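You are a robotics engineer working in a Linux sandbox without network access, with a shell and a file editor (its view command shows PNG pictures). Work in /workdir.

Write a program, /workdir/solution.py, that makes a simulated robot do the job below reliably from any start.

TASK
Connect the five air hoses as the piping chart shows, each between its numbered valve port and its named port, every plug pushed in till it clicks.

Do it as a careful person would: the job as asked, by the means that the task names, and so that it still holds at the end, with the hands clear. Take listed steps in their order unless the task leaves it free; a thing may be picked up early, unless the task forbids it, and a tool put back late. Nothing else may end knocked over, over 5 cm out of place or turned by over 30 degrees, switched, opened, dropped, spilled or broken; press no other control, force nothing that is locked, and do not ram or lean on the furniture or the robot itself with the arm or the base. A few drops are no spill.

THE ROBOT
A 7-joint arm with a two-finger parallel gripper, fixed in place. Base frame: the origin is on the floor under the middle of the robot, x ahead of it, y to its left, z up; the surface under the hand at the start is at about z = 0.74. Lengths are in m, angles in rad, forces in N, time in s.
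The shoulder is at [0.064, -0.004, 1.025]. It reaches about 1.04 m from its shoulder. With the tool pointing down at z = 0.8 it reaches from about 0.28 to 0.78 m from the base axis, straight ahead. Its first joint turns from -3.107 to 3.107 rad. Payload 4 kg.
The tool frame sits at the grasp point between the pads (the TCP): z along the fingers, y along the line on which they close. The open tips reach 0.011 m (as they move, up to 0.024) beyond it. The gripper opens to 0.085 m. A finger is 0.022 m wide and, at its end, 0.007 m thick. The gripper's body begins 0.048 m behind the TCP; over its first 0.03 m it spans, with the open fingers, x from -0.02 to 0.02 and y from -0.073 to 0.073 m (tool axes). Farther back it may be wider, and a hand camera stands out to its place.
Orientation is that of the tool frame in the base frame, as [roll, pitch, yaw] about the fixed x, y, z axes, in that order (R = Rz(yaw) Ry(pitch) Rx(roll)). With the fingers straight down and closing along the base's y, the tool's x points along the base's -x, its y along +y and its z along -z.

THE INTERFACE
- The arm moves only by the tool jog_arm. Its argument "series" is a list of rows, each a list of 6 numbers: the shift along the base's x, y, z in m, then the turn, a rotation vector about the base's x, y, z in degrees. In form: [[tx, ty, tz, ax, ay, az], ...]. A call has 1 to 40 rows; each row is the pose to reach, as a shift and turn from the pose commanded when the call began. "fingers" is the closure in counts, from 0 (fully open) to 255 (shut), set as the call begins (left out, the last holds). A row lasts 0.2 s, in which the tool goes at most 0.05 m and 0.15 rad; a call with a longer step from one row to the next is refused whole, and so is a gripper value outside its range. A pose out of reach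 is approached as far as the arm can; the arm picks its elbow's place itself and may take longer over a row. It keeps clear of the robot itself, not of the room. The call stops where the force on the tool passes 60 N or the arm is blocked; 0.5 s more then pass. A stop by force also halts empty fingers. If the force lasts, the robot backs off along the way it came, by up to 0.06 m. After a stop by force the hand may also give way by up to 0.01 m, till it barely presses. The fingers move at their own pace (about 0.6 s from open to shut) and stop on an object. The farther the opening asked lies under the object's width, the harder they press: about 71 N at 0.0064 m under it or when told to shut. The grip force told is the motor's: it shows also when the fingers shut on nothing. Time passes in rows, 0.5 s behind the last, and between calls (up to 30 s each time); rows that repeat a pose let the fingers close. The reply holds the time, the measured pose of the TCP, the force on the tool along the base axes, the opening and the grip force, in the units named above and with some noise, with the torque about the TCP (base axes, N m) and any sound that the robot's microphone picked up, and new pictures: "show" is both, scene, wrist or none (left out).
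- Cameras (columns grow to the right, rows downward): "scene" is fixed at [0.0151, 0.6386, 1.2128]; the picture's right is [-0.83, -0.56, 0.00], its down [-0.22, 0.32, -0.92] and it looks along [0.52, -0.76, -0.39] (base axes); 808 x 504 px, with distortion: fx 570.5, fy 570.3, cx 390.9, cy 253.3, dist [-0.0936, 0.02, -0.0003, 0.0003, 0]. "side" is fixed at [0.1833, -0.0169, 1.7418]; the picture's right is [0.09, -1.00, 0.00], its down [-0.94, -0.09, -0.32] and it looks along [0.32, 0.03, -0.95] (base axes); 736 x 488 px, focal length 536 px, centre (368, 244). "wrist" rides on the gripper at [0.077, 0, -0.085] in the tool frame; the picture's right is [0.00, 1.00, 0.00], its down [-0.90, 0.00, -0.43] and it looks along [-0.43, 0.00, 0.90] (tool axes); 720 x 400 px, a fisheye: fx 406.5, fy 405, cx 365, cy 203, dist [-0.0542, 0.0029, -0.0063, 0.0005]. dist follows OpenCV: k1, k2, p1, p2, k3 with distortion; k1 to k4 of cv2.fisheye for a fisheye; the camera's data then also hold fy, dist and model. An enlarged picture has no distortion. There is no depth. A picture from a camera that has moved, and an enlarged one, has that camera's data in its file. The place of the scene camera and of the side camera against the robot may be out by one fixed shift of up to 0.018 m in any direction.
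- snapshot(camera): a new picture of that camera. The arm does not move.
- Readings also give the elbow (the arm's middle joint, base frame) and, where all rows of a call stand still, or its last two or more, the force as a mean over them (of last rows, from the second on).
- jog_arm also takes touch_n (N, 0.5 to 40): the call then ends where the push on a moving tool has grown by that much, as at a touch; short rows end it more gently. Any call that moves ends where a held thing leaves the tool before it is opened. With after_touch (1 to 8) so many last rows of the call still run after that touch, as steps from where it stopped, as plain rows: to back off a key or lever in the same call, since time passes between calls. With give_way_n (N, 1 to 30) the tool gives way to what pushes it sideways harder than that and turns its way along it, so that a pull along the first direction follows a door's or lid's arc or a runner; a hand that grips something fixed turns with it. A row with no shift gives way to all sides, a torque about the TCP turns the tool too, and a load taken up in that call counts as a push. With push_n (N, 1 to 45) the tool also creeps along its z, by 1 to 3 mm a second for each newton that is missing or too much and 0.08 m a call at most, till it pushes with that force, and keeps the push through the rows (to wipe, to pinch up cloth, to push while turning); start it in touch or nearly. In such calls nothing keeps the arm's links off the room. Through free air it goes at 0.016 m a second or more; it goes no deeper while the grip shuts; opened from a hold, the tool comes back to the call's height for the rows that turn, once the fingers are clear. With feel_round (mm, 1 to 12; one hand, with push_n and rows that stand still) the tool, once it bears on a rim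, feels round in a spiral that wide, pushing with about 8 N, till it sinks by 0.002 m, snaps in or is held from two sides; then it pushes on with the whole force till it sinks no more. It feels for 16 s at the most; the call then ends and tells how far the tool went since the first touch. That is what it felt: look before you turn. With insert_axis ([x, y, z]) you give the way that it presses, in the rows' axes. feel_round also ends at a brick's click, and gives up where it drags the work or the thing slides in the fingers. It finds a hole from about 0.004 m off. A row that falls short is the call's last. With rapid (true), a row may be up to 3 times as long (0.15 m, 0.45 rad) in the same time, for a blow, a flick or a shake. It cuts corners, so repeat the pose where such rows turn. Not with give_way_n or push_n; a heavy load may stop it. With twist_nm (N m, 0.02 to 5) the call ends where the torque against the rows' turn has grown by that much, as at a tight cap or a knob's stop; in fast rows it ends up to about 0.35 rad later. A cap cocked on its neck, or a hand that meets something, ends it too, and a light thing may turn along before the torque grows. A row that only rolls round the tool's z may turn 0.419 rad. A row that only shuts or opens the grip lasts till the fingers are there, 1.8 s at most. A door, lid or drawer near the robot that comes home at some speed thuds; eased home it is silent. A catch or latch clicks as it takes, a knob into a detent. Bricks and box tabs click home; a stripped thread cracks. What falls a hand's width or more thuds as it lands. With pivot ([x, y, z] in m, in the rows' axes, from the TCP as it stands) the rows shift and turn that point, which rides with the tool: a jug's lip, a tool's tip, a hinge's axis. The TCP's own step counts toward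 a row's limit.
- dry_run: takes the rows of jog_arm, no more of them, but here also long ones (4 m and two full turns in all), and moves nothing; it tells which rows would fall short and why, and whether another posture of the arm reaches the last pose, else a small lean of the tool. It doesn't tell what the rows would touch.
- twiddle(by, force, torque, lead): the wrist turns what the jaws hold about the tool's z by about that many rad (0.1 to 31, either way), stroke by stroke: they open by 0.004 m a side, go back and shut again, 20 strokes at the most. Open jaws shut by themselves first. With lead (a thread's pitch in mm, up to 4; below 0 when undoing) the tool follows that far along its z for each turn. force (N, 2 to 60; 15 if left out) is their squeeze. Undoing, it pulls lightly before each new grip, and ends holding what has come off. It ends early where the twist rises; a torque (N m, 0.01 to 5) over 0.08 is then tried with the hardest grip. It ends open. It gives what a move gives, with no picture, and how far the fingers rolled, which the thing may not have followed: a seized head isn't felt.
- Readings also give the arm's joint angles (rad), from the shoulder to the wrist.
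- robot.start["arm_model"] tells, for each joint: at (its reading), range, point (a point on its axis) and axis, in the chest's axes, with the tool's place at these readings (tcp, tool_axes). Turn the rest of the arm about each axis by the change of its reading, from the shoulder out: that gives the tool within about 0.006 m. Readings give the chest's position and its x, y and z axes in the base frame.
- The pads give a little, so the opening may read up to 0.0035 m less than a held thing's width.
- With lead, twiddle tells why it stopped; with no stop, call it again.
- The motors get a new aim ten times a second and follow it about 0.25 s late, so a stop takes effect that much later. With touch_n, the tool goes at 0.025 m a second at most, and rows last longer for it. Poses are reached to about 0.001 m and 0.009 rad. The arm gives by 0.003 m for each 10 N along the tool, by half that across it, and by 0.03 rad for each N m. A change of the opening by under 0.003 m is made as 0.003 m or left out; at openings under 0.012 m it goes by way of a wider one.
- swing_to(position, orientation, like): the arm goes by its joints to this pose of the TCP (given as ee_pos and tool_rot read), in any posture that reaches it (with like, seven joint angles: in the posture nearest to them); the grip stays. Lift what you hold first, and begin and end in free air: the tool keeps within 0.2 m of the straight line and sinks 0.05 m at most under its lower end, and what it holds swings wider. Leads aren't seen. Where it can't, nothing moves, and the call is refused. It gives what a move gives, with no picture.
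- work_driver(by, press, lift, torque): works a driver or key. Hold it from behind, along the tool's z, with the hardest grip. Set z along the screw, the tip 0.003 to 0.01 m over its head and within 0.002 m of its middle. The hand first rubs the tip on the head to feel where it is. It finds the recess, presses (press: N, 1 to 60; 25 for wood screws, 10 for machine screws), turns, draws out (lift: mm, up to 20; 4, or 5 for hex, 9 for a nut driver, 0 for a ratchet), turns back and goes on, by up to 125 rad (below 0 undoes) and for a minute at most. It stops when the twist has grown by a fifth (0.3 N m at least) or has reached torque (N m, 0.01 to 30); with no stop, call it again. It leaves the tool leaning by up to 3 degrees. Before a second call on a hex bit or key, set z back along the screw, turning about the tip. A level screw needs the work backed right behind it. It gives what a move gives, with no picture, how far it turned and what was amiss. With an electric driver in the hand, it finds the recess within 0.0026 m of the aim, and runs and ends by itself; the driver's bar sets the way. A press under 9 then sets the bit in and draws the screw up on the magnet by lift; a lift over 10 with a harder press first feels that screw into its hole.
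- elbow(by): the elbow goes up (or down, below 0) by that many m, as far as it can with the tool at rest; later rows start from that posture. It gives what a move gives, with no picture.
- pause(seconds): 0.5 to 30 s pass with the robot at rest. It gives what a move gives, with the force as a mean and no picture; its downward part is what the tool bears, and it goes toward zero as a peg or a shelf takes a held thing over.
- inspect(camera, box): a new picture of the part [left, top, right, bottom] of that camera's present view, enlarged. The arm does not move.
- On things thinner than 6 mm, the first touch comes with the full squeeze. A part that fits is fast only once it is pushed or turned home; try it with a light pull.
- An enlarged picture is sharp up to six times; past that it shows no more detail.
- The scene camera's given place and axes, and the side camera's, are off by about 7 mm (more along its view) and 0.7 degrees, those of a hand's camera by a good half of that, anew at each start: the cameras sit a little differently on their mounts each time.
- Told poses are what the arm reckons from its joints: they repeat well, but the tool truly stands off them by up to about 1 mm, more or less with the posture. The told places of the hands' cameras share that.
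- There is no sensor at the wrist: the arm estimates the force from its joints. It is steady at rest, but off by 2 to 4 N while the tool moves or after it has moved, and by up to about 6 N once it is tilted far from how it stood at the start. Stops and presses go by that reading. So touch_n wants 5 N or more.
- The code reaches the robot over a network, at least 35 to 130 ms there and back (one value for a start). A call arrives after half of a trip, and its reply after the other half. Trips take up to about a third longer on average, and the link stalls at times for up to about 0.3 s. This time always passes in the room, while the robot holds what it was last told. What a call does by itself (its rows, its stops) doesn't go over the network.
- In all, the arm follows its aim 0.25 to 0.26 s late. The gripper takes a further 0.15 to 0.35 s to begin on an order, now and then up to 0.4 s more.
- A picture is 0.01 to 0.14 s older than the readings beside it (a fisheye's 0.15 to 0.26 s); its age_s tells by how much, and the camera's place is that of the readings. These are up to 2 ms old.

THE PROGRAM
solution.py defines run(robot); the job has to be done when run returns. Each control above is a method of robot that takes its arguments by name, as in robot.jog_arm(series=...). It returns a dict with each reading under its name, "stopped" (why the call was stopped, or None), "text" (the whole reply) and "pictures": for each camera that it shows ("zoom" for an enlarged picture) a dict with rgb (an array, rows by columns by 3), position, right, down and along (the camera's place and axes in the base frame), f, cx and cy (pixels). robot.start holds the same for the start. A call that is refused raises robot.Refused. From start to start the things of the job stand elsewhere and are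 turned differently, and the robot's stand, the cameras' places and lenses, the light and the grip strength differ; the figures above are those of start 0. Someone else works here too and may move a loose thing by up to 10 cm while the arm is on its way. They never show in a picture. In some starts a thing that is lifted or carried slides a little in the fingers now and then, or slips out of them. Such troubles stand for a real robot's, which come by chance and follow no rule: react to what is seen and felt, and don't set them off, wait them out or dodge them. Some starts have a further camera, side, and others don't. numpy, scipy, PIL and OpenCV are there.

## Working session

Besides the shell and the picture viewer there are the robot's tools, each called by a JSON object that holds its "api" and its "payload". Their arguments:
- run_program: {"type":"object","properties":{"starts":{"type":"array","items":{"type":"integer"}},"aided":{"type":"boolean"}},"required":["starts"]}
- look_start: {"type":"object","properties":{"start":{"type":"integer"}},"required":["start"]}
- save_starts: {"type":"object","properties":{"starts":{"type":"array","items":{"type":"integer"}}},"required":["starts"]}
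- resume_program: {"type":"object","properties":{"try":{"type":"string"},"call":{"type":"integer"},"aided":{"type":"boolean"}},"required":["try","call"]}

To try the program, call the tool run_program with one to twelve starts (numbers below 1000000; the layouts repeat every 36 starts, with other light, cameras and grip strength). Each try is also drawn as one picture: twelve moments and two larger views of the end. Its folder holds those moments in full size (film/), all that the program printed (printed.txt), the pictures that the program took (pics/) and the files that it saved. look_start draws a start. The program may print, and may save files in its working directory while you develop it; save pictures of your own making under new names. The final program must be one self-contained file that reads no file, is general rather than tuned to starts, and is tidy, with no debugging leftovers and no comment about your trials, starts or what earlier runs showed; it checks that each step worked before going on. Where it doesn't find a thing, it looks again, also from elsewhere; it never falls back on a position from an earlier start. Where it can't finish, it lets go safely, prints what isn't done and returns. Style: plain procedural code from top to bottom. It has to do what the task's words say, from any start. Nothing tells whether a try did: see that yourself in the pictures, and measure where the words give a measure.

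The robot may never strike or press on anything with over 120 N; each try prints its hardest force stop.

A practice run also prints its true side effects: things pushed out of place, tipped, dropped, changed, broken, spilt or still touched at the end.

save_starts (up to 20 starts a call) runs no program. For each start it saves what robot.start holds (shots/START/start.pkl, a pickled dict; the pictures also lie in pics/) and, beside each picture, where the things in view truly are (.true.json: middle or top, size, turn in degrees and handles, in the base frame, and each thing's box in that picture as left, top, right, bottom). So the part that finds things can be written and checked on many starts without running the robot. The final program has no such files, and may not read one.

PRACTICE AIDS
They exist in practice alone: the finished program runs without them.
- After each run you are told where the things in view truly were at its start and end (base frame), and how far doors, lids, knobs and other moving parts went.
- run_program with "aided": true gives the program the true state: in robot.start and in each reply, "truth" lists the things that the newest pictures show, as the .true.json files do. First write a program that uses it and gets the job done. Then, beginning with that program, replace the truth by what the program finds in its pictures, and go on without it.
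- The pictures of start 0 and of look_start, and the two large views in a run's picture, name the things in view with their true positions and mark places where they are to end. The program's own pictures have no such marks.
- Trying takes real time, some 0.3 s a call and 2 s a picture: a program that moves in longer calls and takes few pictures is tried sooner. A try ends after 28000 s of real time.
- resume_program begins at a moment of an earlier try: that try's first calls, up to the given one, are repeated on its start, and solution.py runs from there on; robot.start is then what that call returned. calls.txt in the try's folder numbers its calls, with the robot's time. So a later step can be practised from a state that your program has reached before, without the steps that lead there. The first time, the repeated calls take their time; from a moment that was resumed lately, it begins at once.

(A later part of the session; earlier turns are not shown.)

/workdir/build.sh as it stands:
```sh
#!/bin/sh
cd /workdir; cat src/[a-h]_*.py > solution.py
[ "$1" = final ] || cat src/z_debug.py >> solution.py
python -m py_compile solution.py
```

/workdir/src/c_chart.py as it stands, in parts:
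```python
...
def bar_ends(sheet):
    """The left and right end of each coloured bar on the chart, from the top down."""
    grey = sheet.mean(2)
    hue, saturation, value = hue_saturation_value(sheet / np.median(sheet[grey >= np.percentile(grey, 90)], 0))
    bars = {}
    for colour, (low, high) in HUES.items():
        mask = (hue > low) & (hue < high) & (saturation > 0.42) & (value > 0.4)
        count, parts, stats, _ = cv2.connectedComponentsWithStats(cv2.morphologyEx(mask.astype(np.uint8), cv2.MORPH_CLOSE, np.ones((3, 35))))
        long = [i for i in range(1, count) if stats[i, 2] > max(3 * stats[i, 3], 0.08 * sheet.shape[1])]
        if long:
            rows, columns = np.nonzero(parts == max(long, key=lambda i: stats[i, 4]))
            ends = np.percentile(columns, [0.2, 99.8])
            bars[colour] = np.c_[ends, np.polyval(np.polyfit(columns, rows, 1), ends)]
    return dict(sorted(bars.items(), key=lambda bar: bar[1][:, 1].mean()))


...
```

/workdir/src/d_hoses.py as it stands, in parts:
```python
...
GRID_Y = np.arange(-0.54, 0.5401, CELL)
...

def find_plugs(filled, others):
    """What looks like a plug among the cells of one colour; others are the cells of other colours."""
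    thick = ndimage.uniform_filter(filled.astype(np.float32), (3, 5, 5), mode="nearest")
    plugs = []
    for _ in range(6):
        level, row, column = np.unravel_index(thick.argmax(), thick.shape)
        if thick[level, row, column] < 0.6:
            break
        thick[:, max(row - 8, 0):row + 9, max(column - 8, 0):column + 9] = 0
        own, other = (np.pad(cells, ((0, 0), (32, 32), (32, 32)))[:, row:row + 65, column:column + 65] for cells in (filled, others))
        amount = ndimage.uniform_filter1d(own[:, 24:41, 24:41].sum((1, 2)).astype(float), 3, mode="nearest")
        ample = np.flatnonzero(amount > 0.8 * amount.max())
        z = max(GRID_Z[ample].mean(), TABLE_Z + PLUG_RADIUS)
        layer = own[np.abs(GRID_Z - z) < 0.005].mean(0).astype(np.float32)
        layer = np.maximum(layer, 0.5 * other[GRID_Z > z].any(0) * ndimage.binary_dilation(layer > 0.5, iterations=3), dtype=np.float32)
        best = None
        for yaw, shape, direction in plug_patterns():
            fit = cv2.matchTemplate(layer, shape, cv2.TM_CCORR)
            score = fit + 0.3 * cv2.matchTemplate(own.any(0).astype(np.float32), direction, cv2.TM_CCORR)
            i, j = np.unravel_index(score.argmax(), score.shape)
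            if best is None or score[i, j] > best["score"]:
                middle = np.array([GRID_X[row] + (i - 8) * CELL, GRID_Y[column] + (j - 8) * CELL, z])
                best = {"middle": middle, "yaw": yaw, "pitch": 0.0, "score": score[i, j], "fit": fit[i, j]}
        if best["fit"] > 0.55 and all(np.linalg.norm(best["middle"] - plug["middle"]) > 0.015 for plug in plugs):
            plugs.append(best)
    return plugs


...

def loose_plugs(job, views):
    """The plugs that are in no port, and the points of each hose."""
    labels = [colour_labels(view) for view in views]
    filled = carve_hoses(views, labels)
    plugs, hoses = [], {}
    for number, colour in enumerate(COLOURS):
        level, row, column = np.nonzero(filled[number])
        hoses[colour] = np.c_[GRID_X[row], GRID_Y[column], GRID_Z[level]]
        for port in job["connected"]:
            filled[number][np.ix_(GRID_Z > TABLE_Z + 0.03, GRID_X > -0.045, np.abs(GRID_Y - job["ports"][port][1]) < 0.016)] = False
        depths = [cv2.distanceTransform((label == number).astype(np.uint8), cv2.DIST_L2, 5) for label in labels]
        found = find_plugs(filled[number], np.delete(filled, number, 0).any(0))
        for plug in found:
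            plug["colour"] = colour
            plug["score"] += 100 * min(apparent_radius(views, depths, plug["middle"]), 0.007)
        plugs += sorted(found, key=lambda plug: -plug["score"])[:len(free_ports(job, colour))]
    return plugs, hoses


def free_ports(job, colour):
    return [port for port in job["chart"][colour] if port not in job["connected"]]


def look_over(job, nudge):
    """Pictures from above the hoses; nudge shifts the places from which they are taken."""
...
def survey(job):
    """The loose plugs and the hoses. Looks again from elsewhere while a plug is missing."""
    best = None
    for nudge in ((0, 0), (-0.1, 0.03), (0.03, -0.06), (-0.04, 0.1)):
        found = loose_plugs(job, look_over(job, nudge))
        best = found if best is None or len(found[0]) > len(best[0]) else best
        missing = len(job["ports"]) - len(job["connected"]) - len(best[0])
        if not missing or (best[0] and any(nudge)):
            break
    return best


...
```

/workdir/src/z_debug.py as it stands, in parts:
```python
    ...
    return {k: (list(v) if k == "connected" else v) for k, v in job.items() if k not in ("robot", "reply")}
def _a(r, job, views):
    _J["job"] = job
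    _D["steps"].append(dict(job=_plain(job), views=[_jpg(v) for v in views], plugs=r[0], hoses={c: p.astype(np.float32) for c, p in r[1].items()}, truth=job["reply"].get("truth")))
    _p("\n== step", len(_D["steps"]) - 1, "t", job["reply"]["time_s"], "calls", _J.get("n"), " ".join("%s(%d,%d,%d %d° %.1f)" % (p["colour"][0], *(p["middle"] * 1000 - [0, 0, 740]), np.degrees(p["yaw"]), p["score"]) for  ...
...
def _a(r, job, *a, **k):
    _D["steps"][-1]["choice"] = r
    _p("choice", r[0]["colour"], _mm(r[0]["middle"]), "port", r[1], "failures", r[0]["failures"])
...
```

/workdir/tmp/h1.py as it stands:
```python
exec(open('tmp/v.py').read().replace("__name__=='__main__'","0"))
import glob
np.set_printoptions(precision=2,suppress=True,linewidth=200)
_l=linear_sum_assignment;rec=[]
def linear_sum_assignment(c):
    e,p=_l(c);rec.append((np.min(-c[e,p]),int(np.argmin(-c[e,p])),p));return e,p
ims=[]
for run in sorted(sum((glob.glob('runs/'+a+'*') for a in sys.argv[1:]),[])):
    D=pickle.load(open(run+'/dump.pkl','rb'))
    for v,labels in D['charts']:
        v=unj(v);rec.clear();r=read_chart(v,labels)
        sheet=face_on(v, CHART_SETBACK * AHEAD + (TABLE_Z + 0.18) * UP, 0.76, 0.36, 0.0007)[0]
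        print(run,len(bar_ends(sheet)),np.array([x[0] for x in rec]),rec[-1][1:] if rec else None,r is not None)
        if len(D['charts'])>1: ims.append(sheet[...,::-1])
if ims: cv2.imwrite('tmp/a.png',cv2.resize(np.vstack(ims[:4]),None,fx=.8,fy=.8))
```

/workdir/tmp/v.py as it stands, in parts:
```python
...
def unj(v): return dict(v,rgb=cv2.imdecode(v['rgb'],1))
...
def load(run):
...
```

View /workdir/tmp/a.png

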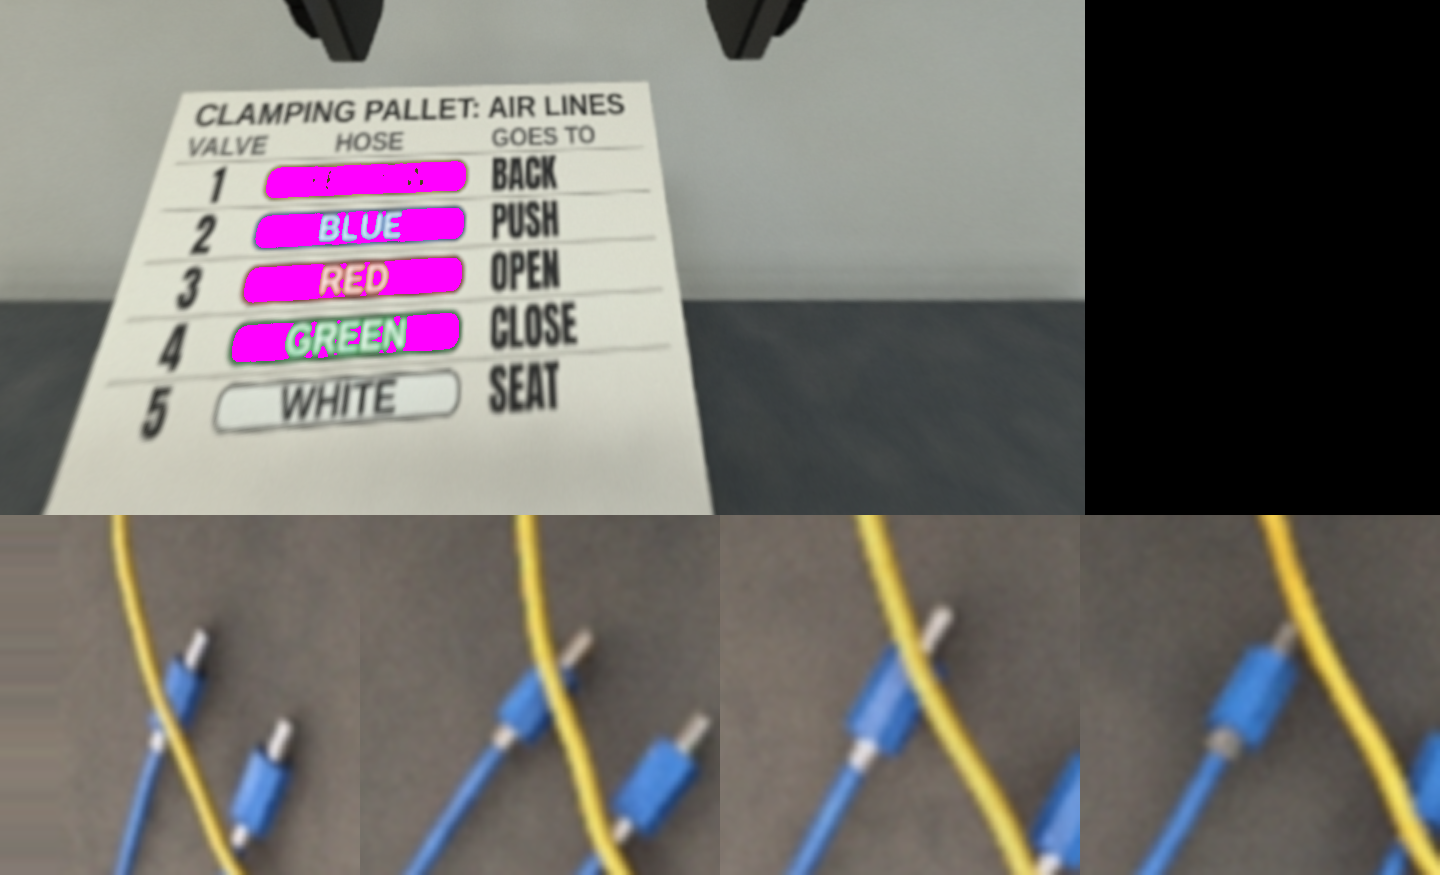

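```bash
cd /workdir && sed -i 's/cv2.MORPH_CLOSE, np.ones((3, 35))/cv2.MORPH_CLOSE, np.ones((3, 141))/' src/c_chart.py && python tmp/h1.py 012 013 | cut -c1-130 && cat > tmp/h3.py <<'E'
src=open('tmp/v.py').read().replace("__name__=='__main__'","0")
exec(src)
import inspect,re
code=open('src/d_hoses.py').read()
code=code.replace('if thick[level, row, column] < 0.6:','TH=thick[level, row, column]\n        if thick[level, row, column] < 0.3:').replace('if best["fit"] > 0.55 and','best["thick"]=TH\n        if best["fit"] > 0.25 and').replace('[:len(free_ports(job, colour))]','[:len(free_ports(job, colour))+1]')
exec(code)
D=load(sys.argv[1])
for i in map(int,sys.argv[2:]):
    S=D['steps'][i]
    plugs,hoses=loose_plugs(S['job'],[unj(v) for v in S['views']])
    print(i,' '.join("%s(%d,%d,%d %d° th%.2f fit%.2f sc%.2f)" % (p["colour"][0], *(p["middle"] * 1000 - [0, 0, 740]), np.degrees(p["yaw"]), p['thick'],p['fit'],p["score"]) for p in plugs))
E
python tmp/h3.py runs/013_start6 4 5 6 7 8 9
```

```text
runs/012_start0 4 [0.27 0.35 0.33 0.25 0.81] (9, array([2, 0, 3, 1, 4, 8, 5, 7, 6, 9])) True
runs/012_start23 4 [0.32 0.35 0.34 0.27 0.79] (5, array([2, 0, 3, 1, 4, 8, 5, 7, 6, 9])) True
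runs/012_start30 4 [0.35 0.33 0.3  0.27 0.79] (5, array([2, 0, 3, 1, 4, 8, 5, 7, 6, 9])) True
runs/012_start33 4 [0.34 0.33 0.31 0.35 0.8 ] (5, array([2, 0, 3, 1, 4, 8, 5, 7, 6, 9])) True
runs/012_start35 4 [0.44 0.38 0.26 0.23 0.78] (5, array([2, 0, 3, 1, 4, 8, 5, 7, 6, 9])) True
runs/012_start5 4 [0.38 0.35 0.28 0.22 0.82] (5, array([2, 0, 3, 1, 4, 8, 5, 7, 6, 9])) True
runs/013_start10 4 [0.35 0.32 0.3  0.23 0.81] (5, array([2, 0, 3, 1, 4, 8, 5, 7, 6, 9])) True
runs/013_start11 4 [0.32 0.29 0.27 0.34 0.82] (5, array([2, 0, 3, 1, 4, 8, 5, 7, 6, 9])) True
runs/013_start11 4 [0.38 0.31 0.28 0.3  0.81] (5, array([2, 0, 3, 1, 4, 8, 5, 7, 6, 9])) True
runs/013_start12 4 [0.38 0.42 0.35 0.26 0.82] (5, array([2, 0, 3, 1, 4, 8, 5, 7, 6, 9])) True
runs/013_start2 4 [0.31 0.3  0.29 0.34 0.81] (5, array([2, 0, 3, 1, 4, 8, 5, 7, 6, 9])) True
runs/013_start4 4 [0.4  0.33 0.28 0.25 0.81] (5, array([2, 0, 3, 1, 4, 8, 5, 7, 6, 9])) True
runs/013_start6 4 [0.38 0.36 0.29 0.34 0.81] (9, array([2, 0, 3, 1, 4, 8, 5, 7, 6, 9])) True
runs/013_start8 4 [0.35 0.33 0.3  0.26 0.81] (5, array([2, 0, 3, 1, 4, 8, 5, 7, 6, 9])) True
runs/013_start9 4 [0.34 0.34 0.33 0.25 0.82] (5, array([2, 0, 3, 1, 4, 8, 5, 7, 6, 9])) True
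4 y(-59,88,47 -20° th0.81 fit0.44 sc0.91) b(-135,224,8 -25° th1.00 fit0.76 sc1.55) b(-103,274,8 -25° th1.00 fit0.50 sc1.13) b(-137,290,8 160° th0.81 fit0.31 sc0.67) r(-61,-223,47 -20° th0.81 fit0.44 sc0.92) g(-77,12,8 -10° th1.00 fit0.79 sc1.60) g(-87,-45,8 -10° th1.00 fit0.75 sc1.47) g(-295,20,8 -125° th0.67 fit0.32 sc0.59) w(-55,-293,9 -5° th1.00 fit0.81 sc1.56) w(-61,-353,11 -10° th1.00 fit0.81 sc1.49)
5 y(-59,88,50 -14° th1.00 fit0.57 sc1.11) b(-135,224,8 -29° th1.00 fit0.74 sc1.58) b(-105,276,8 -35° th0.99 fit0.59 sc1.50) b(-261,300,8 140° th0.81 fit0.31 sc0.63) r(-59,-5,47 20° th1.00 fit0.59 sc1.21) g(-79,12,14 -5° th1.00 fit0.72 sc1.41) g(-85,-45,8 -10° th1.00 fit0.75 sc1.08) w(-61,-351,11 -5° th1.00 fit0.81 sc1.61) w(-55,-293,11 -5° th1.00 fit0.75 sc1.56)
6 y(-59,90,47 -10° th0.83 fit0.46 sc0.97) b(-135,224,8 -25° th1.00 fit0.74 sc1.55) b(-105,276,8 -29° th1.00 fit0.44 sc0.97) b(-139,292,8 160° th0.85 fit0.39 sc0.76) r(-141,-49,19 -160° th0.80 fit0.41 sc0.87) g(-77,14,8 -10° th1.00 fit0.83 sc1.64) g(-87,-45,8 -10° th1.00 fit0.76 sc1.55) g(-295,14,8 -115° th0.64 fit0.30 sc0.56) w(-61,-349,9 -45° th1.00 fit0.83 sc1.64) w(-89,-321,8 135° th0.64 fit0.32 sc0.77)
7 y(-59,88,50 -14° th1.00 fit0.57 sc1.12) b(-135,224,8 -29° th1.00 fit0.74 sc1.56) b(-105,276,8 -29° th1.00 fit0.54 sc1.44) b(-253,362,8 140° th0.80 fit0.38 sc0.75) r(-59,-5,47 20° th1.00 fit0.60 sc1.21) g(-79,14,14 -5° th1.00 fit0.70 sc1.51) g(-85,-45,8 -5° th1.00 fit0.73 sc1.06) g(-115,16,8 -180° th0.68 fit0.26 sc0.67) w(-59,-351,9 -45° th1.00 fit0.83 sc1.64) w(-89,-321,8 135° th0.73 fit0.37 sc0.79)
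8 y(-59,90,47 -10° th0.84 fit0.44 sc0.98) b(-135,224,8 -25° th1.00 fit0.75 sc1.55) b(-105,274,8 -35° th1.00 fit0.46 sc0.94) b(-187,254,8 -25° th0.79 fit0.37 sc0.71) r(-181,-149,8 150° th0.83 fit0.48 sc0.89) g(-77,14,8 -5° th1.00 fit0.84 sc1.64) g(-87,-45,8 -5° th1.00 fit0.77 sc1.54) g(-295,16,8 -119° th0.63 fit0.30 sc0.57) w(-169,-155,17 -160° th0.68 fit0.35 sc0.74)
9 y(-59,88,50 -14° th0.99 fit0.56 sc1.10) b(-135,224,8 -25° th1.00 fit0.75 sc1.58) b(-105,276,8 -35° th1.00 fit0.46 sc1.36) b(-259,364,8 145° th0.80 fit0.39 sc0.77) r(-59,-7,45 20° th0.99 fit0.57 sc1.20) g(-79,14,14 -14° th1.00 fit0.74 sc1.49) g(-85,-45,8 -10° th1.00 fit0.76 sc1.11) g(-115,16,8 -180° th0.67 fit0.27 sc0.75) w(-71,-309,47 -25° th0.79 fit0.42 sc0.85)
```

```bash
cd /workdir && python - <<'E'
s=open('src/d_hoses.py').read()
def rep(a,b):
    global s
    assert a in s,a
    s=s.replace(a,b)
rep('def find_plugs(filled, others):\n    """What looks like a plug among the cells of one colour; others are the cells of other colours."""',
    'def find_plugs(filled, others, least):\n    """What fits a plug\'s shape by at least so much among the cells of one colour; others are the cells of other colours."""')
rep('best["fit"] > 0.55','best["fit"] > least')
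rep('def loose_plugs(job, views):','def loose_plugs(job, views, least):')
rep('.any(0))\n        for plug in found','.any(0), least)\n        for plug in found')
rep('GRID_X > -0.045, np.abs(GRID_Y - job["ports"][port][1]) < 0.016','GRID_X > -0.08, np.abs(GRID_Y - job["ports"][port][1]) < 0.025')
rep('''Looks again from elsewhere while a plug is missing."""''','''While a plug is missing it looks again from elsewhere, also for half hidden ones."""''')
rep('''    for nudge in ((0, 0), (-0.1, 0.03), (0.03, -0.06), (-0.04, 0.1)):
        found = loose_plugs(job, look_over(job, nudge))''','''    for nudge, least in (((0, 0), 0.55), ((-0.1, 0.03), 0.44), ((0.03, -0.06), 0.4), ((-0.04, 0.1), 0.3)):
        found = loose_plugs(job, look_over(job, nudge), least)''')
open('src/d_hoses.py','w').write(s)
s=open('src/z_debug.py').read()
rep('def _a(r, job, views):','def _a(r, job, views, least):')
open('src/z_debug.py','w').write(s)
E
./build.sh
```

```text
(no output)
```

{"api": "run_program", "payload": {"starts": [13,15,16,17,18,19,20,21,22]}}

```text
start 13: the program ran to its end; ended at 930 s after 396 calls; force stops 0; side effects: none; picture: runs/014_start13/film.png
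truly, at the start (base frame, m): yellow hose middle [0.191, 0.469, 0.744]; yellow plug middle [0.251, 0.587, 0.748], turned -40.0 degrees; yellow plug middle [0.297, 0.549, 0.748], turned -40.0 degrees; blue hose middle [0.093, 0.492, 0.744]; blue plug middle [0.123, 0.621, 0.748], turned -26.0 degrees; blue plug middle [0.177, 0.594, 0.748], turned -26.0 degrees; red hose middle [0.382, 0.324, 0.744]; red plug middle [0.498, 0.391, 0.748], turned -73.0 degrees; red plug middle [0.515, 0.333, 0.748], turned -73.0 degrees; green hose middle [0.294, 0.429, 0.744]; green plug middle [0.381, 0.53, 0.748], turned -54.0 degrees; green plug middle [0.416, 0.481, 0.748], turned -54.0 degrees; white hose middle [0.504, 0.227, 0.744]; white plug middle [0.609, 0.309, 0.748], turned -65.0 degrees; white plug middle [0.634, 0.254, 0.748], turned -65.0 degrees
truly, at the end (base frame, m): yellow hose middle [0.227, 0.534, 0.768]; yellow plug middle [0.229, 0.696, 0.792], turned -45.0 degrees; yellow plug middle [0.364, 0.562, 0.792], turned -45.0 degrees; blue hose middle [0.253, 0.5, 0.769]; blue plug middle [0.3, 0.625, 0.792], turned -45.0 degrees; blue plug middle [0.395, 0.53, 0.792], turned -46.0 degrees; red hose middle [0.425, 0.336, 0.769]; red plug middle [0.427, 0.498, 0.792], turned -45.0 degrees; red plug middle [0.586, 0.338, 0.792], turned -45.0 degrees; green hose middle [0.414, 0.337, 0.765]; green plug middle [0.459, 0.466, 0.792], turned -45.0 degrees; green plug middle [0.551, 0.374, 0.792], turned -45.0 degrees; white hose middle [0.49, 0.272, 0.769]; white plug middle [0.49, 0.434, 0.792], turned -45.0 degrees; white plug middle [0.65, 0.275, 0.792], turned -45.0 degrees
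All five hoses are connected.
rounds 10 surveys 10

start 15: the program ran to its end; ended at 1145 s after 449 calls; force stops 0; side effects: none; picture: runs/014_start15/film.png
truly, at the start (base frame, m): yellow hose middle [0.465, 0.057, 0.744]; yellow plug middle [0.568, 0.137, 0.748], turned -61.0 degrees; yellow plug middle [0.598, 0.084, 0.748], turned -61.0 degrees; blue hose middle [0.432, 0.265, 0.744]; blue plug middle [0.539, 0.344, 0.748], turned -66.0 degrees; blue plug middle [0.563, 0.289, 0.748], turned -66.0 degrees; red hose middle [0.333, -0.049, 0.745]; red plug middle [0.459, 0.0, 0.748], turned -75.0 degrees; red plug middle [0.46, -0.05, 0.748], turned -77.0 degrees; green hose middle [0.449, -0.041, 0.745]; green plug middle [0.575, -0.001, 0.748], turned -86.0 degrees; green plug middle [0.582, -0.06, 0.748], turned -86.0 degrees; white hose middle [0.442, -0.335, 0.744]; white plug middle [0.56, -0.274, 0.748], turned -76.0 degrees; white plug middle [0.575, -0.332, 0.748], turned -76.0 degrees
truly, at the end (base frame, m): yellow hose middle [0.486, 0.185, 0.765]; yellow plug middle [0.604, 0.28, 0.792], turned -89.0 degrees; yellow plug middle [0.604, 0.09, 0.792], turned -90.0 degrees; blue hose middle [0.48, 0.111, 0.768]; blue plug middle [0.604, 0.18, 0.792], turned -90.0 degrees; blue plug middle [0.604, 0.045, 0.792], turned -90.0 degrees; red hose middle [0.486, -0.117, 0.78]; red plug middle [0.604, 0.0, 0.792], turned -90.0 degrees; red plug middle [0.604, -0.225, 0.792], turned -90.0 degrees; green hose middle [0.484, -0.116, 0.769]; green plug middle [0.604, -0.045, 0.792], turned -91.0 degrees; green plug middle [0.604, -0.175, 0.792], turned -90.0 degrees; white hose middle [0.489, -0.205, 0.766]; white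 plug middle [0.604, -0.09, 0.792], turned -90.0 degrees; white plug middle [0.604, -0.315, 0.792], turned -90.0 degrees; piping chart middle [0.834, -0.065, 0.873], turned -96.0 degrees
All five hoses are connected.
rounds 12 surveys 19

start 16: the program ran to its end; ended at 1521 s after 603 calls; force stops 0; side effects: none; picture: runs/014_start16/film.png
truly, at the start (base frame, m): yellow hose middle [0.294, 0.372, 0.744]; yellow plug middle [0.347, 0.494, 0.748], turned -36.0 degrees; yellow plug middle [0.395, 0.459, 0.748], turned -36.0 degrees; blue hose middle [0.158, 0.567, 0.744]; blue plug middle [0.263, 0.648, 0.748], turned -65.0 degrees; blue plug middle [0.288, 0.593, 0.748], turned -65.0 degrees; red hose middle [0.339, 0.206, 0.746]; red plug middle [0.402, 0.323, 0.748], turned -41.0 degrees; red plug middle [0.447, 0.284, 0.748], turned -41.0 degrees; green hose middle [0.375, 0.286, 0.752]; green plug middle [0.468, 0.374, 0.748], turned -56.0 degrees; green plug middle [0.502, 0.324, 0.748], turned -56.0 degrees; white hose middle [0.438, 0.109, 0.744]; white plug middle [0.491, 0.231, 0.748], turned -37.0 degrees; white plug middle [0.539, 0.195, 0.748], turned -37.0 degrees
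truly, at the end (base frame, m): yellow hose middle [0.291, 0.466, 0.769]; yellow plug middle [0.3, 0.625, 0.792], turned -45.0 degrees; yellow plug middle [0.434, 0.491, 0.792], turned -45.0 degrees; blue hose middle [0.316, 0.438, 0.767]; blue plug middle [0.371, 0.555, 0.792], turned -45.0 degrees; blue plug middle [0.466, 0.459, 0.792], turned -45.0 degrees; red hose middle [0.496, 0.266, 0.774]; red plug middle [0.498, 0.427, 0.792], turned -45.0 degrees; red plug middle [0.657, 0.268, 0.792], turned -45.0 degrees; green hose middle [0.492, 0.262, 0.775]; green plug middle [0.53, 0.396, 0.792], turned -45.0 degrees; green plug middle [0.622, 0.303, 0.792], turned -45.0 degrees; white hose middle [0.56, 0.202, 0.771]; white plug middle [0.562, 0.363, 0.792], turned -45.0 degrees; white plug middle [0.721, 0.205, 0.792], turned -45.0 degrees
All five hoses are connected.
rounds 18 surveys 23

start 17: the program ran to its end; ended at 1074 s after 476 calls; force stops 0; side effects: none; picture: runs/014_start17/film.png
truly, at the start (base frame, m): yellow hose middle [0.376, -0.057, 0.744]; yellow plug middle [0.468, 0.038, 0.748], turned -57.0 degrees; yellow plug middle [0.501, -0.012, 0.748], turned -57.0 degrees; blue hose middle [0.433, 0.098, 0.744]; blue plug middle [0.554, 0.153, 0.748], turned -79.0 degrees; blue plug middle [0.566, 0.094, 0.748], turned -79.0 degrees; red hose middle [0.4, -0.216, 0.744]; red plug middle [0.533, -0.206, 0.748], turned -99.0 degrees; red plug middle [0.524, -0.265, 0.748], turned -99.0 degrees; green hose middle [0.46, -0.041, 0.748]; green plug middle [0.595, -0.018, 0.748], turned -111.0 degrees; green plug middle [0.573, -0.074, 0.748], turned -111.0 degrees; white hose middle [0.372, -0.429, 0.744]; white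 plug middle [0.469, -0.338, 0.748], turned -60.0 degrees; white plug middle [0.499, -0.39, 0.748], turned -60.0 degrees
truly, at the end (base frame, m): yellow hose middle [0.487, 0.068, 0.771]; yellow plug middle [0.604, 0.18, 0.792], turned -90.0 degrees; yellow plug middle [0.604, -0.01, 0.792], turned -90.0 degrees; blue hose middle [0.483, 0.026, 0.768]; blue plug middle [0.604, 0.08, 0.792], turned -90.0 degrees; blue plug middle [0.604, -0.055, 0.792], turned -90.0 degrees; red hose middle [0.49, -0.213, 0.766]; red plug middle [0.604, -0.1, 0.792], turned -90.0 degrees; red plug middle [0.604, -0.325, 0.792], turned -91.0 degrees; green hose middle [0.487, -0.237, 0.77]; green plug middle [0.604, -0.145, 0.792], turned -90.0 degrees; green plug middle [0.605, -0.275, 0.792], turned -90.0 degrees; white hose middle [0.489, -0.302, 0.77]; white plug middle [0.604, -0.19, 0.792], turned -90.0 degrees; white plug middle [0.605, -0.415, 0.792], turned -90.0 degrees
All five hoses are connected.
rounds 10 surveys 10

start 18: the program ran to its end; ended at 965 s after 400 calls; force stops 0; side effects: none; picture: runs/014_start18/film.png
truly, at the start (base frame, m): yellow hose middle [0.264, 0.451, 0.744]; yellow plug middle [0.246, 0.583, 0.748], turned -5.0 degrees; yellow plug middle [0.306, 0.577, 0.748], turned -5.0 degrees; blue hose middle [0.099, 0.586, 0.744]; blue plug middle [0.173, 0.697, 0.748], turned -47.0 degrees; blue plug middle [0.214, 0.653, 0.748], turned -47.0 degrees; red hose middle [0.447, 0.275, 0.745]; red plug middle [0.477, 0.407, 0.748], turned -24.0 degrees; red plug middle [0.528, 0.377, 0.748], turned -33.0 degrees; green hose middle [0.362, 0.327, 0.744]; green plug middle [0.36, 0.46, 0.748], turned -12.0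 degrees; green plug middle [0.419, 0.447, 0.748], turned -16.0 degrees; white hose middle [0.483, 0.197, 0.744]; white plug middle [0.555, 0.308, 0.748], turned -46.0 degrees; white plug middle [0.597, 0.265, 0.748], turned -46.0 degrees
truly, at the end (base frame, m): yellow hose middle [0.212, 0.543, 0.767]; yellow plug middle [0.229, 0.696, 0.792], turned -45.0 degrees; yellow plug middle [0.363, 0.561, 0.792], turned -45.0 degrees; blue hose middle [0.26, 0.49, 0.767]; blue plug middle [0.3, 0.625, 0.792], turned -45.0 degrees; blue plug middle [0.395, 0.53, 0.792], turned -45.0 degrees; red hose middle [0.424, 0.338, 0.77]; red plug middle [0.427, 0.498, 0.792], turned -45.0 degrees; red plug middle [0.586, 0.339, 0.792], turned -45.0 degrees; green hose middle [0.414, 0.336, 0.767]; green plug middle [0.459, 0.466, 0.792], turned -45.0 degrees; green plug middle [0.551, 0.374, 0.792], turned -45.0 degrees; white hose middle [0.489, 0.272, 0.771]; white plug middle [0.49, 0.434, 0.792], turned -45.0 degrees; white plug middle [0.65, 0.275, 0.792], turned -45.0 degrees
All five hoses are connected.
rounds 10 surveys 10

start 19: the program ran to its end; ended at 982 s after 424 calls; force stops 0; side effects: none; picture: runs/014_start19/film.png
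truly, at the start (base frame, m): yellow hose middle [0.335, 0.389, 0.744]; yellow plug middle [0.41, 0.499, 0.748], turned -48.0 degrees; yellow plug middle [0.451, 0.455, 0.748], turned -48.0 degrees; blue hose middle [0.146, 0.399, 0.744]; blue plug middle [0.252, 0.48, 0.748], turned -66.0 degrees; blue plug middle [0.277, 0.425, 0.748], turned -66.0 degrees; red hose middle [0.452, 0.269, 0.744]; red plug middle [0.577, 0.309, 0.748], turned -81.0 degrees; red plug middle [0.586, 0.249, 0.748], turned -82.0 degrees; green hose middle [0.364, 0.255, 0.746]; green plug middle [0.409, 0.379, 0.748], turned -32.0 degrees; green plug middle [0.459, 0.348, 0.748], turned -35.0 degrees; white hose middle [0.558, 0.089, 0.744]; white plug middle [0.677, 0.149, 0.748], turned -77.0 degrees; white plug middle [0.691, 0.09, 0.748], turned -77.0 degrees
truly, at the end (base frame, m): yellow hose middle [0.334, 0.427, 0.768]; yellow plug middle [0.336, 0.59, 0.792], turned -44.0 degrees; yellow plug middle [0.47, 0.456, 0.792], turned -45.0 degrees; blue hose middle [0.359, 0.393, 0.768]; blue plug middle [0.406, 0.519, 0.792], turned -45.0 degrees; blue plug middle [0.501, 0.424, 0.792], turned -46.0 degrees; red hose middle [0.532, 0.231, 0.766]; red plug middle [0.534, 0.392, 0.792], turned -45.0 degrees; red plug middle [0.692, 0.233, 0.792], turned -45.0 degrees; green hose middle [0.526, 0.224, 0.767]; green plug middle [0.565, 0.36, 0.792], turned -45.0 degrees; green plug middle [0.657, 0.268, 0.792], turned -45.0 degrees; white hose middle [0.594, 0.168, 0.771]; white plug middle [0.597, 0.328, 0.792], turned -45.0 degrees; white plug middle [0.756, 0.169, 0.792], turned -45.0 degrees; piping chart middle [0.731, 0.519, 0.873], turned -38.0 degrees
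All five hoses are connected.
rounds 10 surveys 10

start 20: the program ran to its end; ended at 1133 s after 454 calls; force stops 0; side effects: none; picture: runs/014_start20/film.png
truly, at the start (base frame, m): yellow hose middle [0.487, 0.212, 0.744]; yellow plug middle [0.621, 0.194, 0.748], turned -115.0 degrees; yellow plug middle [0.595, 0.14, 0.748], turned -115.0 degrees; blue hose middle [0.359, 0.321, 0.744]; blue plug middle [0.492, 0.318, 0.748], turned -104.0 degrees; blue plug middle [0.477, 0.26, 0.748], turned -104.0 degrees; red hose middle [0.435, -0.058, 0.744]; red plug middle [0.569, -0.052, 0.748], turned -99.0 degrees; red plug middle [0.557, -0.111, 0.748], turned -102.0 degrees; green hose middle [0.43, 0.079, 0.744]; green plug middle [0.562, 0.088, 0.748], turned -99.0 degrees; green plug middle [0.553, 0.029, 0.748], turned -99.0 degrees; white hose middle [0.395, -0.147, 0.744]; white plug middle [0.523, -0.174, 0.748], turned -117.0 degrees; white plug middle [0.501, -0.23, 0.748], turned -121.0 degrees
truly, at the end (base frame, m): yellow hose middle [0.489, 0.214, 0.768]; yellow plug middle [0.604, 0.33, 0.792], turned -89.0 degrees; yellow plug middle [0.604, 0.14, 0.792], turned -90.0 degrees; blue hose middle [0.482, 0.174, 0.769]; blue plug middle [0.604, 0.23, 0.792], turned -90.0 degrees; blue plug middle [0.604, 0.095, 0.792], turned -91.0 degrees; red hose middle [0.489, -0.066, 0.769]; red plug middle [0.604, 0.05, 0.792], turned -90.0 degrees; red plug middle [0.604, -0.175, 0.792], turned -90.0 degrees; green hose middle [0.48, -0.062, 0.767]; green plug middle [0.604, 0.005, 0.792], turned -90.0 degrees; green plug middle [0.604, -0.125, 0.792], turned -90.0 degrees; white hose middle [0.489, -0.153, 0.766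]; white plug middle [0.604, -0.04, 0.792], turned -90.0 degrees; white plug middle [0.604, -0.265, 0.792], turned -90.0 degrees
All five hoses are connected.
rounds 12 surveys 16

start 21: the program ran to its end; ended at 1005 s after 438 calls; force stops 0; side effects: none; picture: runs/014_start21/film.png
truly, at the start (base frame, m): yellow hose middle [0.348, 0.391, 0.744]; yellow plug middle [0.336, 0.523, 0.748], turned -8.0 degrees; yellow plug middle [0.396, 0.515, 0.748], turned -8.0 degrees; blue hose middle [0.124, 0.546, 0.744]; blue plug middle [0.244, 0.605, 0.748], turned -77.0 degrees; blue plug middle [0.257, 0.547, 0.748], turned -77.0 degrees; red hose middle [0.437, 0.132, 0.744]; red plug middle [0.472, 0.262, 0.748], turned -25.0 degrees; red plug middle [0.523, 0.231, 0.748], turned -34.0 degrees; green hose middle [0.395, 0.227, 0.744]; green plug middle [0.404, 0.359, 0.748], turned -17.0 degrees; green plug middle [0.461, 0.343, 0.748], turned -20.0 degrees; white hose middle [0.582, 0.118, 0.744]; white plug middle [0.617, 0.246, 0.748], turned -28.0 degrees; white plug middle [0.67, 0.218, 0.748], turned -28.0 degrees
truly, at the end (base frame, m): yellow hose middle [0.295, 0.464, 0.766]; yellow plug middle [0.3, 0.625, 0.792], turned -45.0 degrees; yellow plug middle [0.434, 0.491, 0.792], turned -45.0 degrees; blue hose middle [0.321, 0.434, 0.769]; blue plug middle [0.371, 0.555, 0.792], turned -45.0 degrees; blue plug middle [0.466, 0.459, 0.792], turned -46.0 degrees; red hose middle [0.498, 0.264, 0.768]; red plug middle [0.498, 0.427, 0.792], turned -45.0 degrees; red plug middle [0.657, 0.268, 0.792], turned -45.0 degrees; green hose middle [0.488, 0.262, 0.769]; green plug middle [0.53, 0.396, 0.792], turned -45.0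 degrees; green plug middle [0.622, 0.304, 0.792], turned -45.0 degrees; white hose middle [0.564, 0.2, 0.768]; white plug middle [0.562, 0.364, 0.792], turned -45.0 degrees; white plug middle [0.721, 0.205, 0.792], turned -45.0 degrees; piping chart middle [0.693, 0.542, 0.873], turned -48.0 degrees
All five hoses are connected.
rounds 10 surveys 11

start 22: the program ran to its end; ended at 1270 s after 570 calls; force stops 0; side effects: none; picture: runs/014_start22/film.png
truly, at the start (base frame, m): yellow hose middle [0.262, 0.438, 0.744]; yellow plug middle [0.297, 0.567, 0.748], turned -28.0 degrees; yellow plug middle [0.35, 0.538, 0.748], turned -28.0 degrees; blue hose middle [0.086, 0.384, 0.742]; blue plug middle [0.155, 0.498, 0.748], turned -45.0 degrees; blue plug middle [0.198, 0.456, 0.748], turned -45.0 degrees; red hose middle [0.439, 0.259, 0.744]; red plug middle [0.51, 0.372, 0.748], turned -45.0 degrees; red plug middle [0.552, 0.329, 0.748], turned -45.0 degrees; green hose middle [0.325, 0.345, 0.744]; green plug middle [0.356, 0.474, 0.748], turned -27.0 degrees; green plug middle [0.41, 0.447, 0.748], turned -27.0 degrees; white hose middle [0.555, 0.131, 0.744]; white plug middle [0.572, 0.263, 0.748], turned -21.0 degrees; white plug middle [0.628, 0.242, 0.748], turned -21.0 degrees
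truly, at the end (base frame, m): yellow hose middle [0.271, 0.537, 0.775]; yellow plug middle [0.23, 0.696, 0.792], turned -44.0 degrees; yellow plug middle [0.364, 0.562, 0.792], turned -46.0 degrees; blue hose middle [0.261, 0.488, 0.768]; blue plug middle [0.3, 0.625, 0.792], turned -45.0 degrees; blue plug middle [0.395, 0.529, 0.792], turned -45.0 degrees; red hose middle [0.426, 0.336, 0.767]; red plug middle [0.427, 0.498, 0.792], turned -45.0 degrees; red plug middle [0.586, 0.339, 0.792], turned -45.0 degrees; green hose middle [0.416, 0.334, 0.769]; green plug middle [0.459, 0.466, 0.792], turned -45.0 degrees; green plug middle [0.551, 0.374, 0.792], turned -46.0 degrees; white hose middle [0.492, 0.271, 0.768]; white plug middle [0.49, 0.434, 0.792], turned -45.0 degrees; white plug middle [0.65, 0.275, 0.792], turned -45.0 degrees
All five hoses are connected.
rounds 12 surveys 12
```

```bash
cd /workdir && python tmp/sum.py 014
```

```text
014_start13 g7:22 g5:26 y2:26 y0:13 r4:22 w6:12 w9:18 r8:19 b3(1.9):15 b1:16 | seat fit>=0.47 x 0.3..1.1 no=0 | surveys 10 cpu 121.
014_start15 y0:12 y2:18 g7:20 g5:21 w6:17 w9:12 b3(1.1):13 b1:16 r8 r8 r4:18 r8:20 | seat fit>=0.47 x -0.3..1.4 no=0 | surveys 19 cpu 181.
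      13: close None
      15: close None
014_start16 w6:24 w9:20 b3:18 b1:15 y2:17 y0:22 g7:20 g5:21 r4:21 r8(1.6) r8(1.3) r8(2.2) r8(1.2) r8(1.2) r8(2.4) r8(1.4) r8(1.7) r8(1.3):18 | seat fit>=0.47 x -0.6..1.4 no=0 | surveys 23 cpu 213.
      11: DRAW 1.58 (array([-34., -0., 0.]), 'astride', True, 'twist 0.00')
      11: grasp True cost 1.58 lean 0.35 open 0.040 side [0. 0. 0.] slide [0. 0. 0.] w 0.0048 dz [-0.4 -0.2 -0.1]
      11:  shift [-79.9 4.5 0. ]
      11:  dragged to [-154.5 -76.5 778.3] w 0.0048 [ 3.5 -0.4 -0.8]
      11:  ! stopped in row 8: the force on the tool changed by as much a None [-160. -78.9 825.1] [ 2.3 0.3 -0.8]
      13: DRAW 1.32 (array([-16., 0., 0.]), 'astride', True, 'twist 0.00')
      13:  shift [-78. 17.7 0. ]
      13:  dragged to [-115.9 -53.1 791. ] w 0.0156 [ 1.9 -1.6 -0.7]
      13:  ! stopped in row 12: the force on the tool changed by as much None [-125.4 -57.1 914.4] [ 6.8 -1.4 -5. ]
      15: DRAW 2.21 (array([-93.9, -0.7, -2. ]), 'astride', False, 'twist 0.07')
      15: grasp True cost 2.21 lean 0.10 open 0.018 side [ 0. 12. 0.] slide [0. 0. 0.] w 0.0048 dz [-0.2 -0.4 0.4]
      15:  shift [-67.8 -42.5 0. ]
      15:  dragged to [-166.2 -117.9 771.1] w 0.0048 [2.1 0.7 0.7]
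      16: DRAW 1.21 (array([-34., 0., 0.]), 'astride', False, 'twist 0.00')
      16: grasp True cost 1.21 lean 0.10 open 0.024 side [ -0. -24. 0.] slide [0. 0. 0.] w 0.0041 dz [ 0.2 0.5 -0.4]
      16:  shift [-54.8 24.5 0. ]
      16:  dragged to [-119.3 -72.7 768.5] w 0.0041 [ 1.5 -1.6 0.3]
      17: DRAW 1.21 (array([-34., 0., 0.]), 'astride', True, 'twist 0.00')
      17: grasp True cost 1.21 lean 0.35 open 0.026 side [0. 0. 0.] slide [0. 0. 0.] w 0.0048 dz [ 0.4 0.3 -0.2]
      17:  shift [-58.1 15.1 0. ]
      17:  dragged to [-115.9 -63.3 778.2] w 0.0048 [ 2.2 -0.7 -0.2]
      17:  ! stopped in row 7: the force on the tool changed by as much a None [-126.8 -72.7 878.5] [ 4.9 -0.8 -5.7]
      18: DRAW 2.42 (array([-61.9, 1.8, -3. ]), 'astride', False, 'twist -0.04')
      18: grasp True cost 2.42 lean 0.35 open 0.018 side [-17. 17. 0.] slide [0. 0. 0.] w 0.0044 dz [ 0.1 -0.1 0.4]
      18:  shift [-77.5 -20. 0. ]
      18:  dragged to [-148.1 -89.8 779.1] w 0.0044 [2.3 0.5 0.6]
      19: DRAW 1.40 (array([-34., 0., 0.]), 'astride', True, 'twist 0.00')
      19: grasp True cost 1.40 lean 0.35 open 0.040 side [0. 0. 0.] slide [0. 0. 0.] w 0.0048 dz [ 1.1 -1.1 0.1]
      19:  shift [-80. -1.3 0. ]
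      19:  dragged to [-135. -78.2 778.4] w 0.0048 [ 0.9 -0.1 0.5]
      21: DRAW 1.68 (array([-26., -0., 0.]), 'astride', True, 'twist 0.00')
      21: grasp True cost 1.68 lean 0.60 open 0.026 side [0. 0. 0.] slide [0. 0. 0.] w 0.0048 dz [0.7 0.2 0.1]
      21:  shift [-99.9 -4.5 0. ]
      21:  dragged to [-143.3 -85.5 791.1] w 0.0044 [ 2.2 -0.3 -0.7]
014_start17 r8:F26:F34:29 r4:20 g7:22 g5:13 y0:18 y2:26 b3:21 b1:22 w6:13 w9:F23:24 | seat fit>=0.45 x 0.2..0.9 no=0 | surveys 10 cpu 120.
      9:  ! None pop [ -59.5 -318.7 812.7] [-0.3 -1. 1.2]
014_start18 r4:18 r8:25 g7:19 g5:17 b3:25 b1:16 y2:11 y0:16 w9:17 w6:13 | seat fit>=0.47 x -1.0..0.8 no=0 | surveys 10 cpu 125.
014_start19 r4:20 r8:F26:31 g7:22 g5:16 y0:14 y2:19 w6:24 w9:22 b3(1.1):21 b1:20 | seat fit>=0.49 x -0.5..1.0 no=0 | surveys 10 cpu 123.
014_start20 r8:28 r4:25 y0 y0(1.9) w9:15 w6(1.7):16 g7:29 g5:17 y0:24 y2:17 b3(1.0):18 b1:22 | seat fit>=0.47 x -0.2..1.1 no=0 | surveys 16 cpu 170.
      5: close None
      7: DRAW 1.85 (array([-26., -0., 0.]), 'astride', False, 'twist -0.55')
      7: grasp True cost 1.85 lean 0.60 open 0.036 side [0. 0. 0.] slide [0. 0. 0.] w 0.004 dz [ 0.3 0.5 -0.2]
      7:  shift [-99.9 4.9 0. ]
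      7:  dragged to [-147.6 110.3 791.8] w 0.004 [ 2.5 -0.5 -2.9]
014_start21 w9:14 w6:24 y0:13 y2:18 r4:16 r8:24 g7(1.4):F27:30 g5:22 b3(1.4):23 b1:23 | seat fit>=0.46 x 0.5..1.3 no=0 | surveys 11 cpu 128.
014_start22 r8:28 r4:23 w6:15 w9:24 g7 y0:18 y2:24 g7:F29:30 g5:20 b3(2.3):F56:F51:F37 b3:14 b1:24 | seat fit>=0.49 x 0.3..2.3 no=0 | surveys 12 cpu 146.
      4:  ! stopped in row 5: the held thing left the tool; the commande None [-77.3 -29.9 841. ] [ 0.5 0.1 -2.1]
      9:  shift [-60. 0. 0.]
```

```bash
cd /workdir && awk '/== step 9 /,/SEATED 0/' runs/014_start17/log.txt | cut -c1-420; echo; awk '/== step 9 /,/== step 11/' runs/014_start22/log.txt | cut -c1-520; ls runs/014_start22 runs/014_start16
```

```text
== step 9 t 923.8 calls 376 w(-109,-293,9 -45° 1.6)
choice white [-110.  -294.   749.5] port 9 failures 0
  fit 0.56 [-2.1  0.5  0.6] [-0.4 -0.6 -0.4]
close (array([-0.3,  1.1, -1.5]), array([-0.4,  0.6]))
  gripcost 0.00
grasp True cost 0.00 lean 0.31 open 0.024 side [0. 0. 0.] slide [ 0. -0.  0.] w 0.0159 dz [-0.1  0.7  0.9]
  fit 0.54 [ 1.2  1.1 -0.1] [ 0.2 -0.3 -0.4]
  bore [0.  0.5 0.3]
lined w 0.0159 (array([-4.2,  1.1, 21.9]), 16.9, 'bore', array([0. , 0.5, 0.3])) q [-1.243, 1.134, -1.021, 1.286, -2.25, -0.93, 0.225]
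push False max 23 cap 27 -2.6:0,0,0 -1.3:0,0,0 0.9:-1,0,0 3.4:0,0,0 3.8:-2,2,2 4.4:-4,2,3 4.9:-6,3,4 8.5:-4,3,2 9.0:-6,3,1 9.8:-10,4,1 10.2:-14,5,2 10.9:-18,6,1 11.5:-21,5,1 11.6:-22,4,2 11.6:-22,3,1 11.6:-23,2,1 15.5:6,0,-5 lat [ 0.2 -0.2]
  ! None pop [ -59.5 -318.7  812.7] [-0.3 -1.   1.2]
ROLL 0.4
  fit 0.52 [-0.1  0.1 -0.1] [ 0.2 -0.1 -0.2]
  bore [0.  0.5 0.6]
lined w 0.0159 (array([-4.1,  1.2, 22. ]), 16.9, 'bore', array([0. , 0.5, 0.6])) q [-1.213, 1.356, -1.141, 0.782, -2.524, -1.379, 0.532]
push True max 24 cap 31 -2.8:0,0,0 -0.4:0,2,0 1.9:0,0,0 3.1:0,0,0 3.9:-3,1,0 4.7:-6,2,1 5.3:-8,2,0 8.8:-6,2,0 9.5:-10,3,1 10.1:-16,5,1 10.4:-19,5,1 11.3:-23,7,1 15.4:-22,6,0 15.5:-5,2,0 lat [0. 0.]
  fit 0.48 [0.7 0.4 0.4] [-0.4 -1.7  0.3]
SEATED 0 True

== step 9 t 854.0 calls 340 b(-203,138,8 5° 1.6) b(-205,188,8 5° 0.9)
choice blue [-204.  138.  748.] port 3 failures 0
  fit 0.59 [0.1 1.  1.7] [-0.2 -0.5 -2. ]
close (array([1. , 1.1, 0. ]), array([-2. ,  0.5]))
  gripcost 2.32
grasp True cost 2.32 lean 0.46 open 0.025 side [0. 0. 0.] slide [0. 0. 0.] w 0.0161 dz [ 0.1 -0.2  0.4]
  fit 0.60 [ 0.1 -0.2 -2.1] [0.2 0.7 0. ]
  bore [0.  0.1 0.5]
lined w 0.0161 (array([-8.6, -0.2, 28.1]), 26.5, 'bore', array([0. , 0.1, 0.5])) q [0.833, 0.733, -0.4, 1.857, -1.876, -0.412, -1.442]
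push False max 56 cap 64 -2.8:0,0,0 -0.9:0,0,0 1.3:0,0,0 3.3:0,0,0 4.8:-1,0,-1 5.9:-4,0,0 6.3:-6,0,0 9.9:-5,0,0 10.5:-9,0,1 10.8:-13,-1,1 11.2:-17,0,1 11.5:-22,-1,2 11.7:-25,-1,1 12.2:-30,-2,2 12.5:-35,-3,3 13.1:-38,-4,3 15.2:-39,-3,0 17.7:-40,-3,0 20.4:-42,-3,0 20.9:-44,-2,1 22.6:-45,-2,0 24.1:-45,-3,0 24.8:-48,-3,1 24.7:-52,-3,2 24.8:-56,-3,1 23.7:-3,-1,0 lat [0.3 0.1]
ROLL 0.0
  fit 0.48 [-9.4  0.2 -1.5] [-0.5  0.5 -0.6]
  bore [0.  0.1 0.5]
  fit 0.61 [-3.  -0.   1.4] [-0.4  0.8 -0.6]
  bore [0.  0.7 0.9]
lined w 0.0161 (array([ 2.6, -0. , 22.6]), 27.8, 'bore', array([0. , 0.7, 0.9])) q [0.84, 0.735, -0.386, 1.843, -1.866, -0.401, -1.45]
push False max 51 cap 67 -3.5:0,0,0 -3.1:-2,0,0 -2.7:-5,-1,0 -1.5:-5,-2,0 4.7:0,0,-2 5.7:-1,1,0 6.5:-4,1,1 9.0:-4,1,0 10.2:-8,0,1 10.8:-12,0,3 11.0:-16,0,2 11.4:-20,0,2 11.8:-26,-1,3 12.0:-28,-2,1 12.3:-34,-2,2 12.9:-35,-2,1 13.1:-41,-3,1 13.2:-44,-2,0 13.3:-47,-3,0 14.4:-49,-2,0 15.0:-50,-2,-1 14.1:-1,0,0 lat [-0.1 -1.9]
ROLL 0.0
  fit 0.62 [-2.7  0.3  0.1] [ 0.2 -2.2  0. ]
  bore None
  fit 0.60 [ 0.5 -0.4  0.1] [ 0.3  0.1 -0.1]
  bore None
  fit 0.60 [ 0.4  0.1 -0.3] [ 0.2 -0.  -0. ]
  bore None
  fit 0.60 [ 0.2  0.  -0.1] [ 0.5 -0.2  0. ]
  bore None
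lined w 0.0161 (array([ 4.2, -0. , 22. ]), 25.5, 'bore', array([0., 0., 0.])) q [1.548, 0.799, 0.717, 1.827, -1.096, 0.394, -2.489]
push False max 37 cap 33 -3.0:0,0,0 -1.3:0,0,0 0.2:0,0,0 2.7:0,0,0 4.3:0,0,0 5.7:-1,0,0 6.2:-2,0,0 9.3:-4,0,0 10.6:-8,0,0 11.0:-11,0,0 11.6:-15,0,0 11.8:-20,0,1 11.8:-24,-1,1 12.2:-29,-2,2 12.7:-32,-2,2 12.7:-32,-4,1 12.7:-34,-5,3 12.9:-36,-6,4 13.0:-36,-7,3 13.1:-36,-7,2 12.3:-2,0,0 lat [0.6 0. ]
  shift [-60.   0.   0.]

== step 10 t 1078.6 calls 453 b(-191,202,8 70° 1.7) b(-103,42,8 -5° 1.5)
choice blue [-104.   42.  748.] port 3 failures 0
  fit 0.60 [-3.5  0.1  1.8] [ 0.2 -0.6  5.7]
close (array([-2.5,  0.4,  0. ]), array([5.7, 0.6]))
  gripcost 0.10
grasp True cost 0.10 lean 0.46 open 0.024 side [0. 0. 0.] slide [0. 0. 0.] w 0.0161 dz [0.2 0.  0.2]
  fit 0.54 [ 1.5  0.1 -0.5] [ 0.2  0.2 -0.1]
  bore [0.  0.4 1. ]
lined w 0.0161 (array([-3.5,  0.1, 23.5]), 26.0, 'bore', array([0. , 0.4, 1. ])) q [1.524, 0.78, 0.663, 1.847, -1.056, 0.353, -2.513]
push True max 14 cap 33 -2.9:0,0,0 -1.1:0,0,0 0.3:0,0,0 2.9:0,0,0 4.0:0,0,0 5.5:-2,0,0 7.0:-5,0,0 9.9:-5,0,-1 11.4:-7,-1,0 11.9:-10,-1,0 12.8:-14,-1,0 16.3:-13,-2,-2 16.4:0,0,0 lat [ 0.4 -0.8]

== step 11 t 1157.7 calls 486 b(-191,198,9 65° 1.6)
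runs/014_start16:
calls.txt
dump.pkl
film
film.png
log.txt
pics
printed.txt
s11_a.jpg
s11_b.jpg
s11_c.jpg
s13_a.jpg
s13_b.jpg
s13_c.jpg
s15_a.jpg
s15_b.jpg
s15_c.jpg
s16_a.jpg
s16_b.jpg
s16_c.jpg
s17_a.jpg
s17_b.jpg
s17_c.jpg
s18_a.jpg
s18_b.jpg
s18_c.jpg
s19_a.jpg
s19_b.jpg
s19_c.jpg
s21_a.jpg
s21_b.jpg
s21_c.jpg
s22_a.jpg
solution.py

runs/014_start22:
calls.txt
dump.pkl
film
film.png
log.txt
pics
printed.txt
s09_a.jpg
solution.py
```

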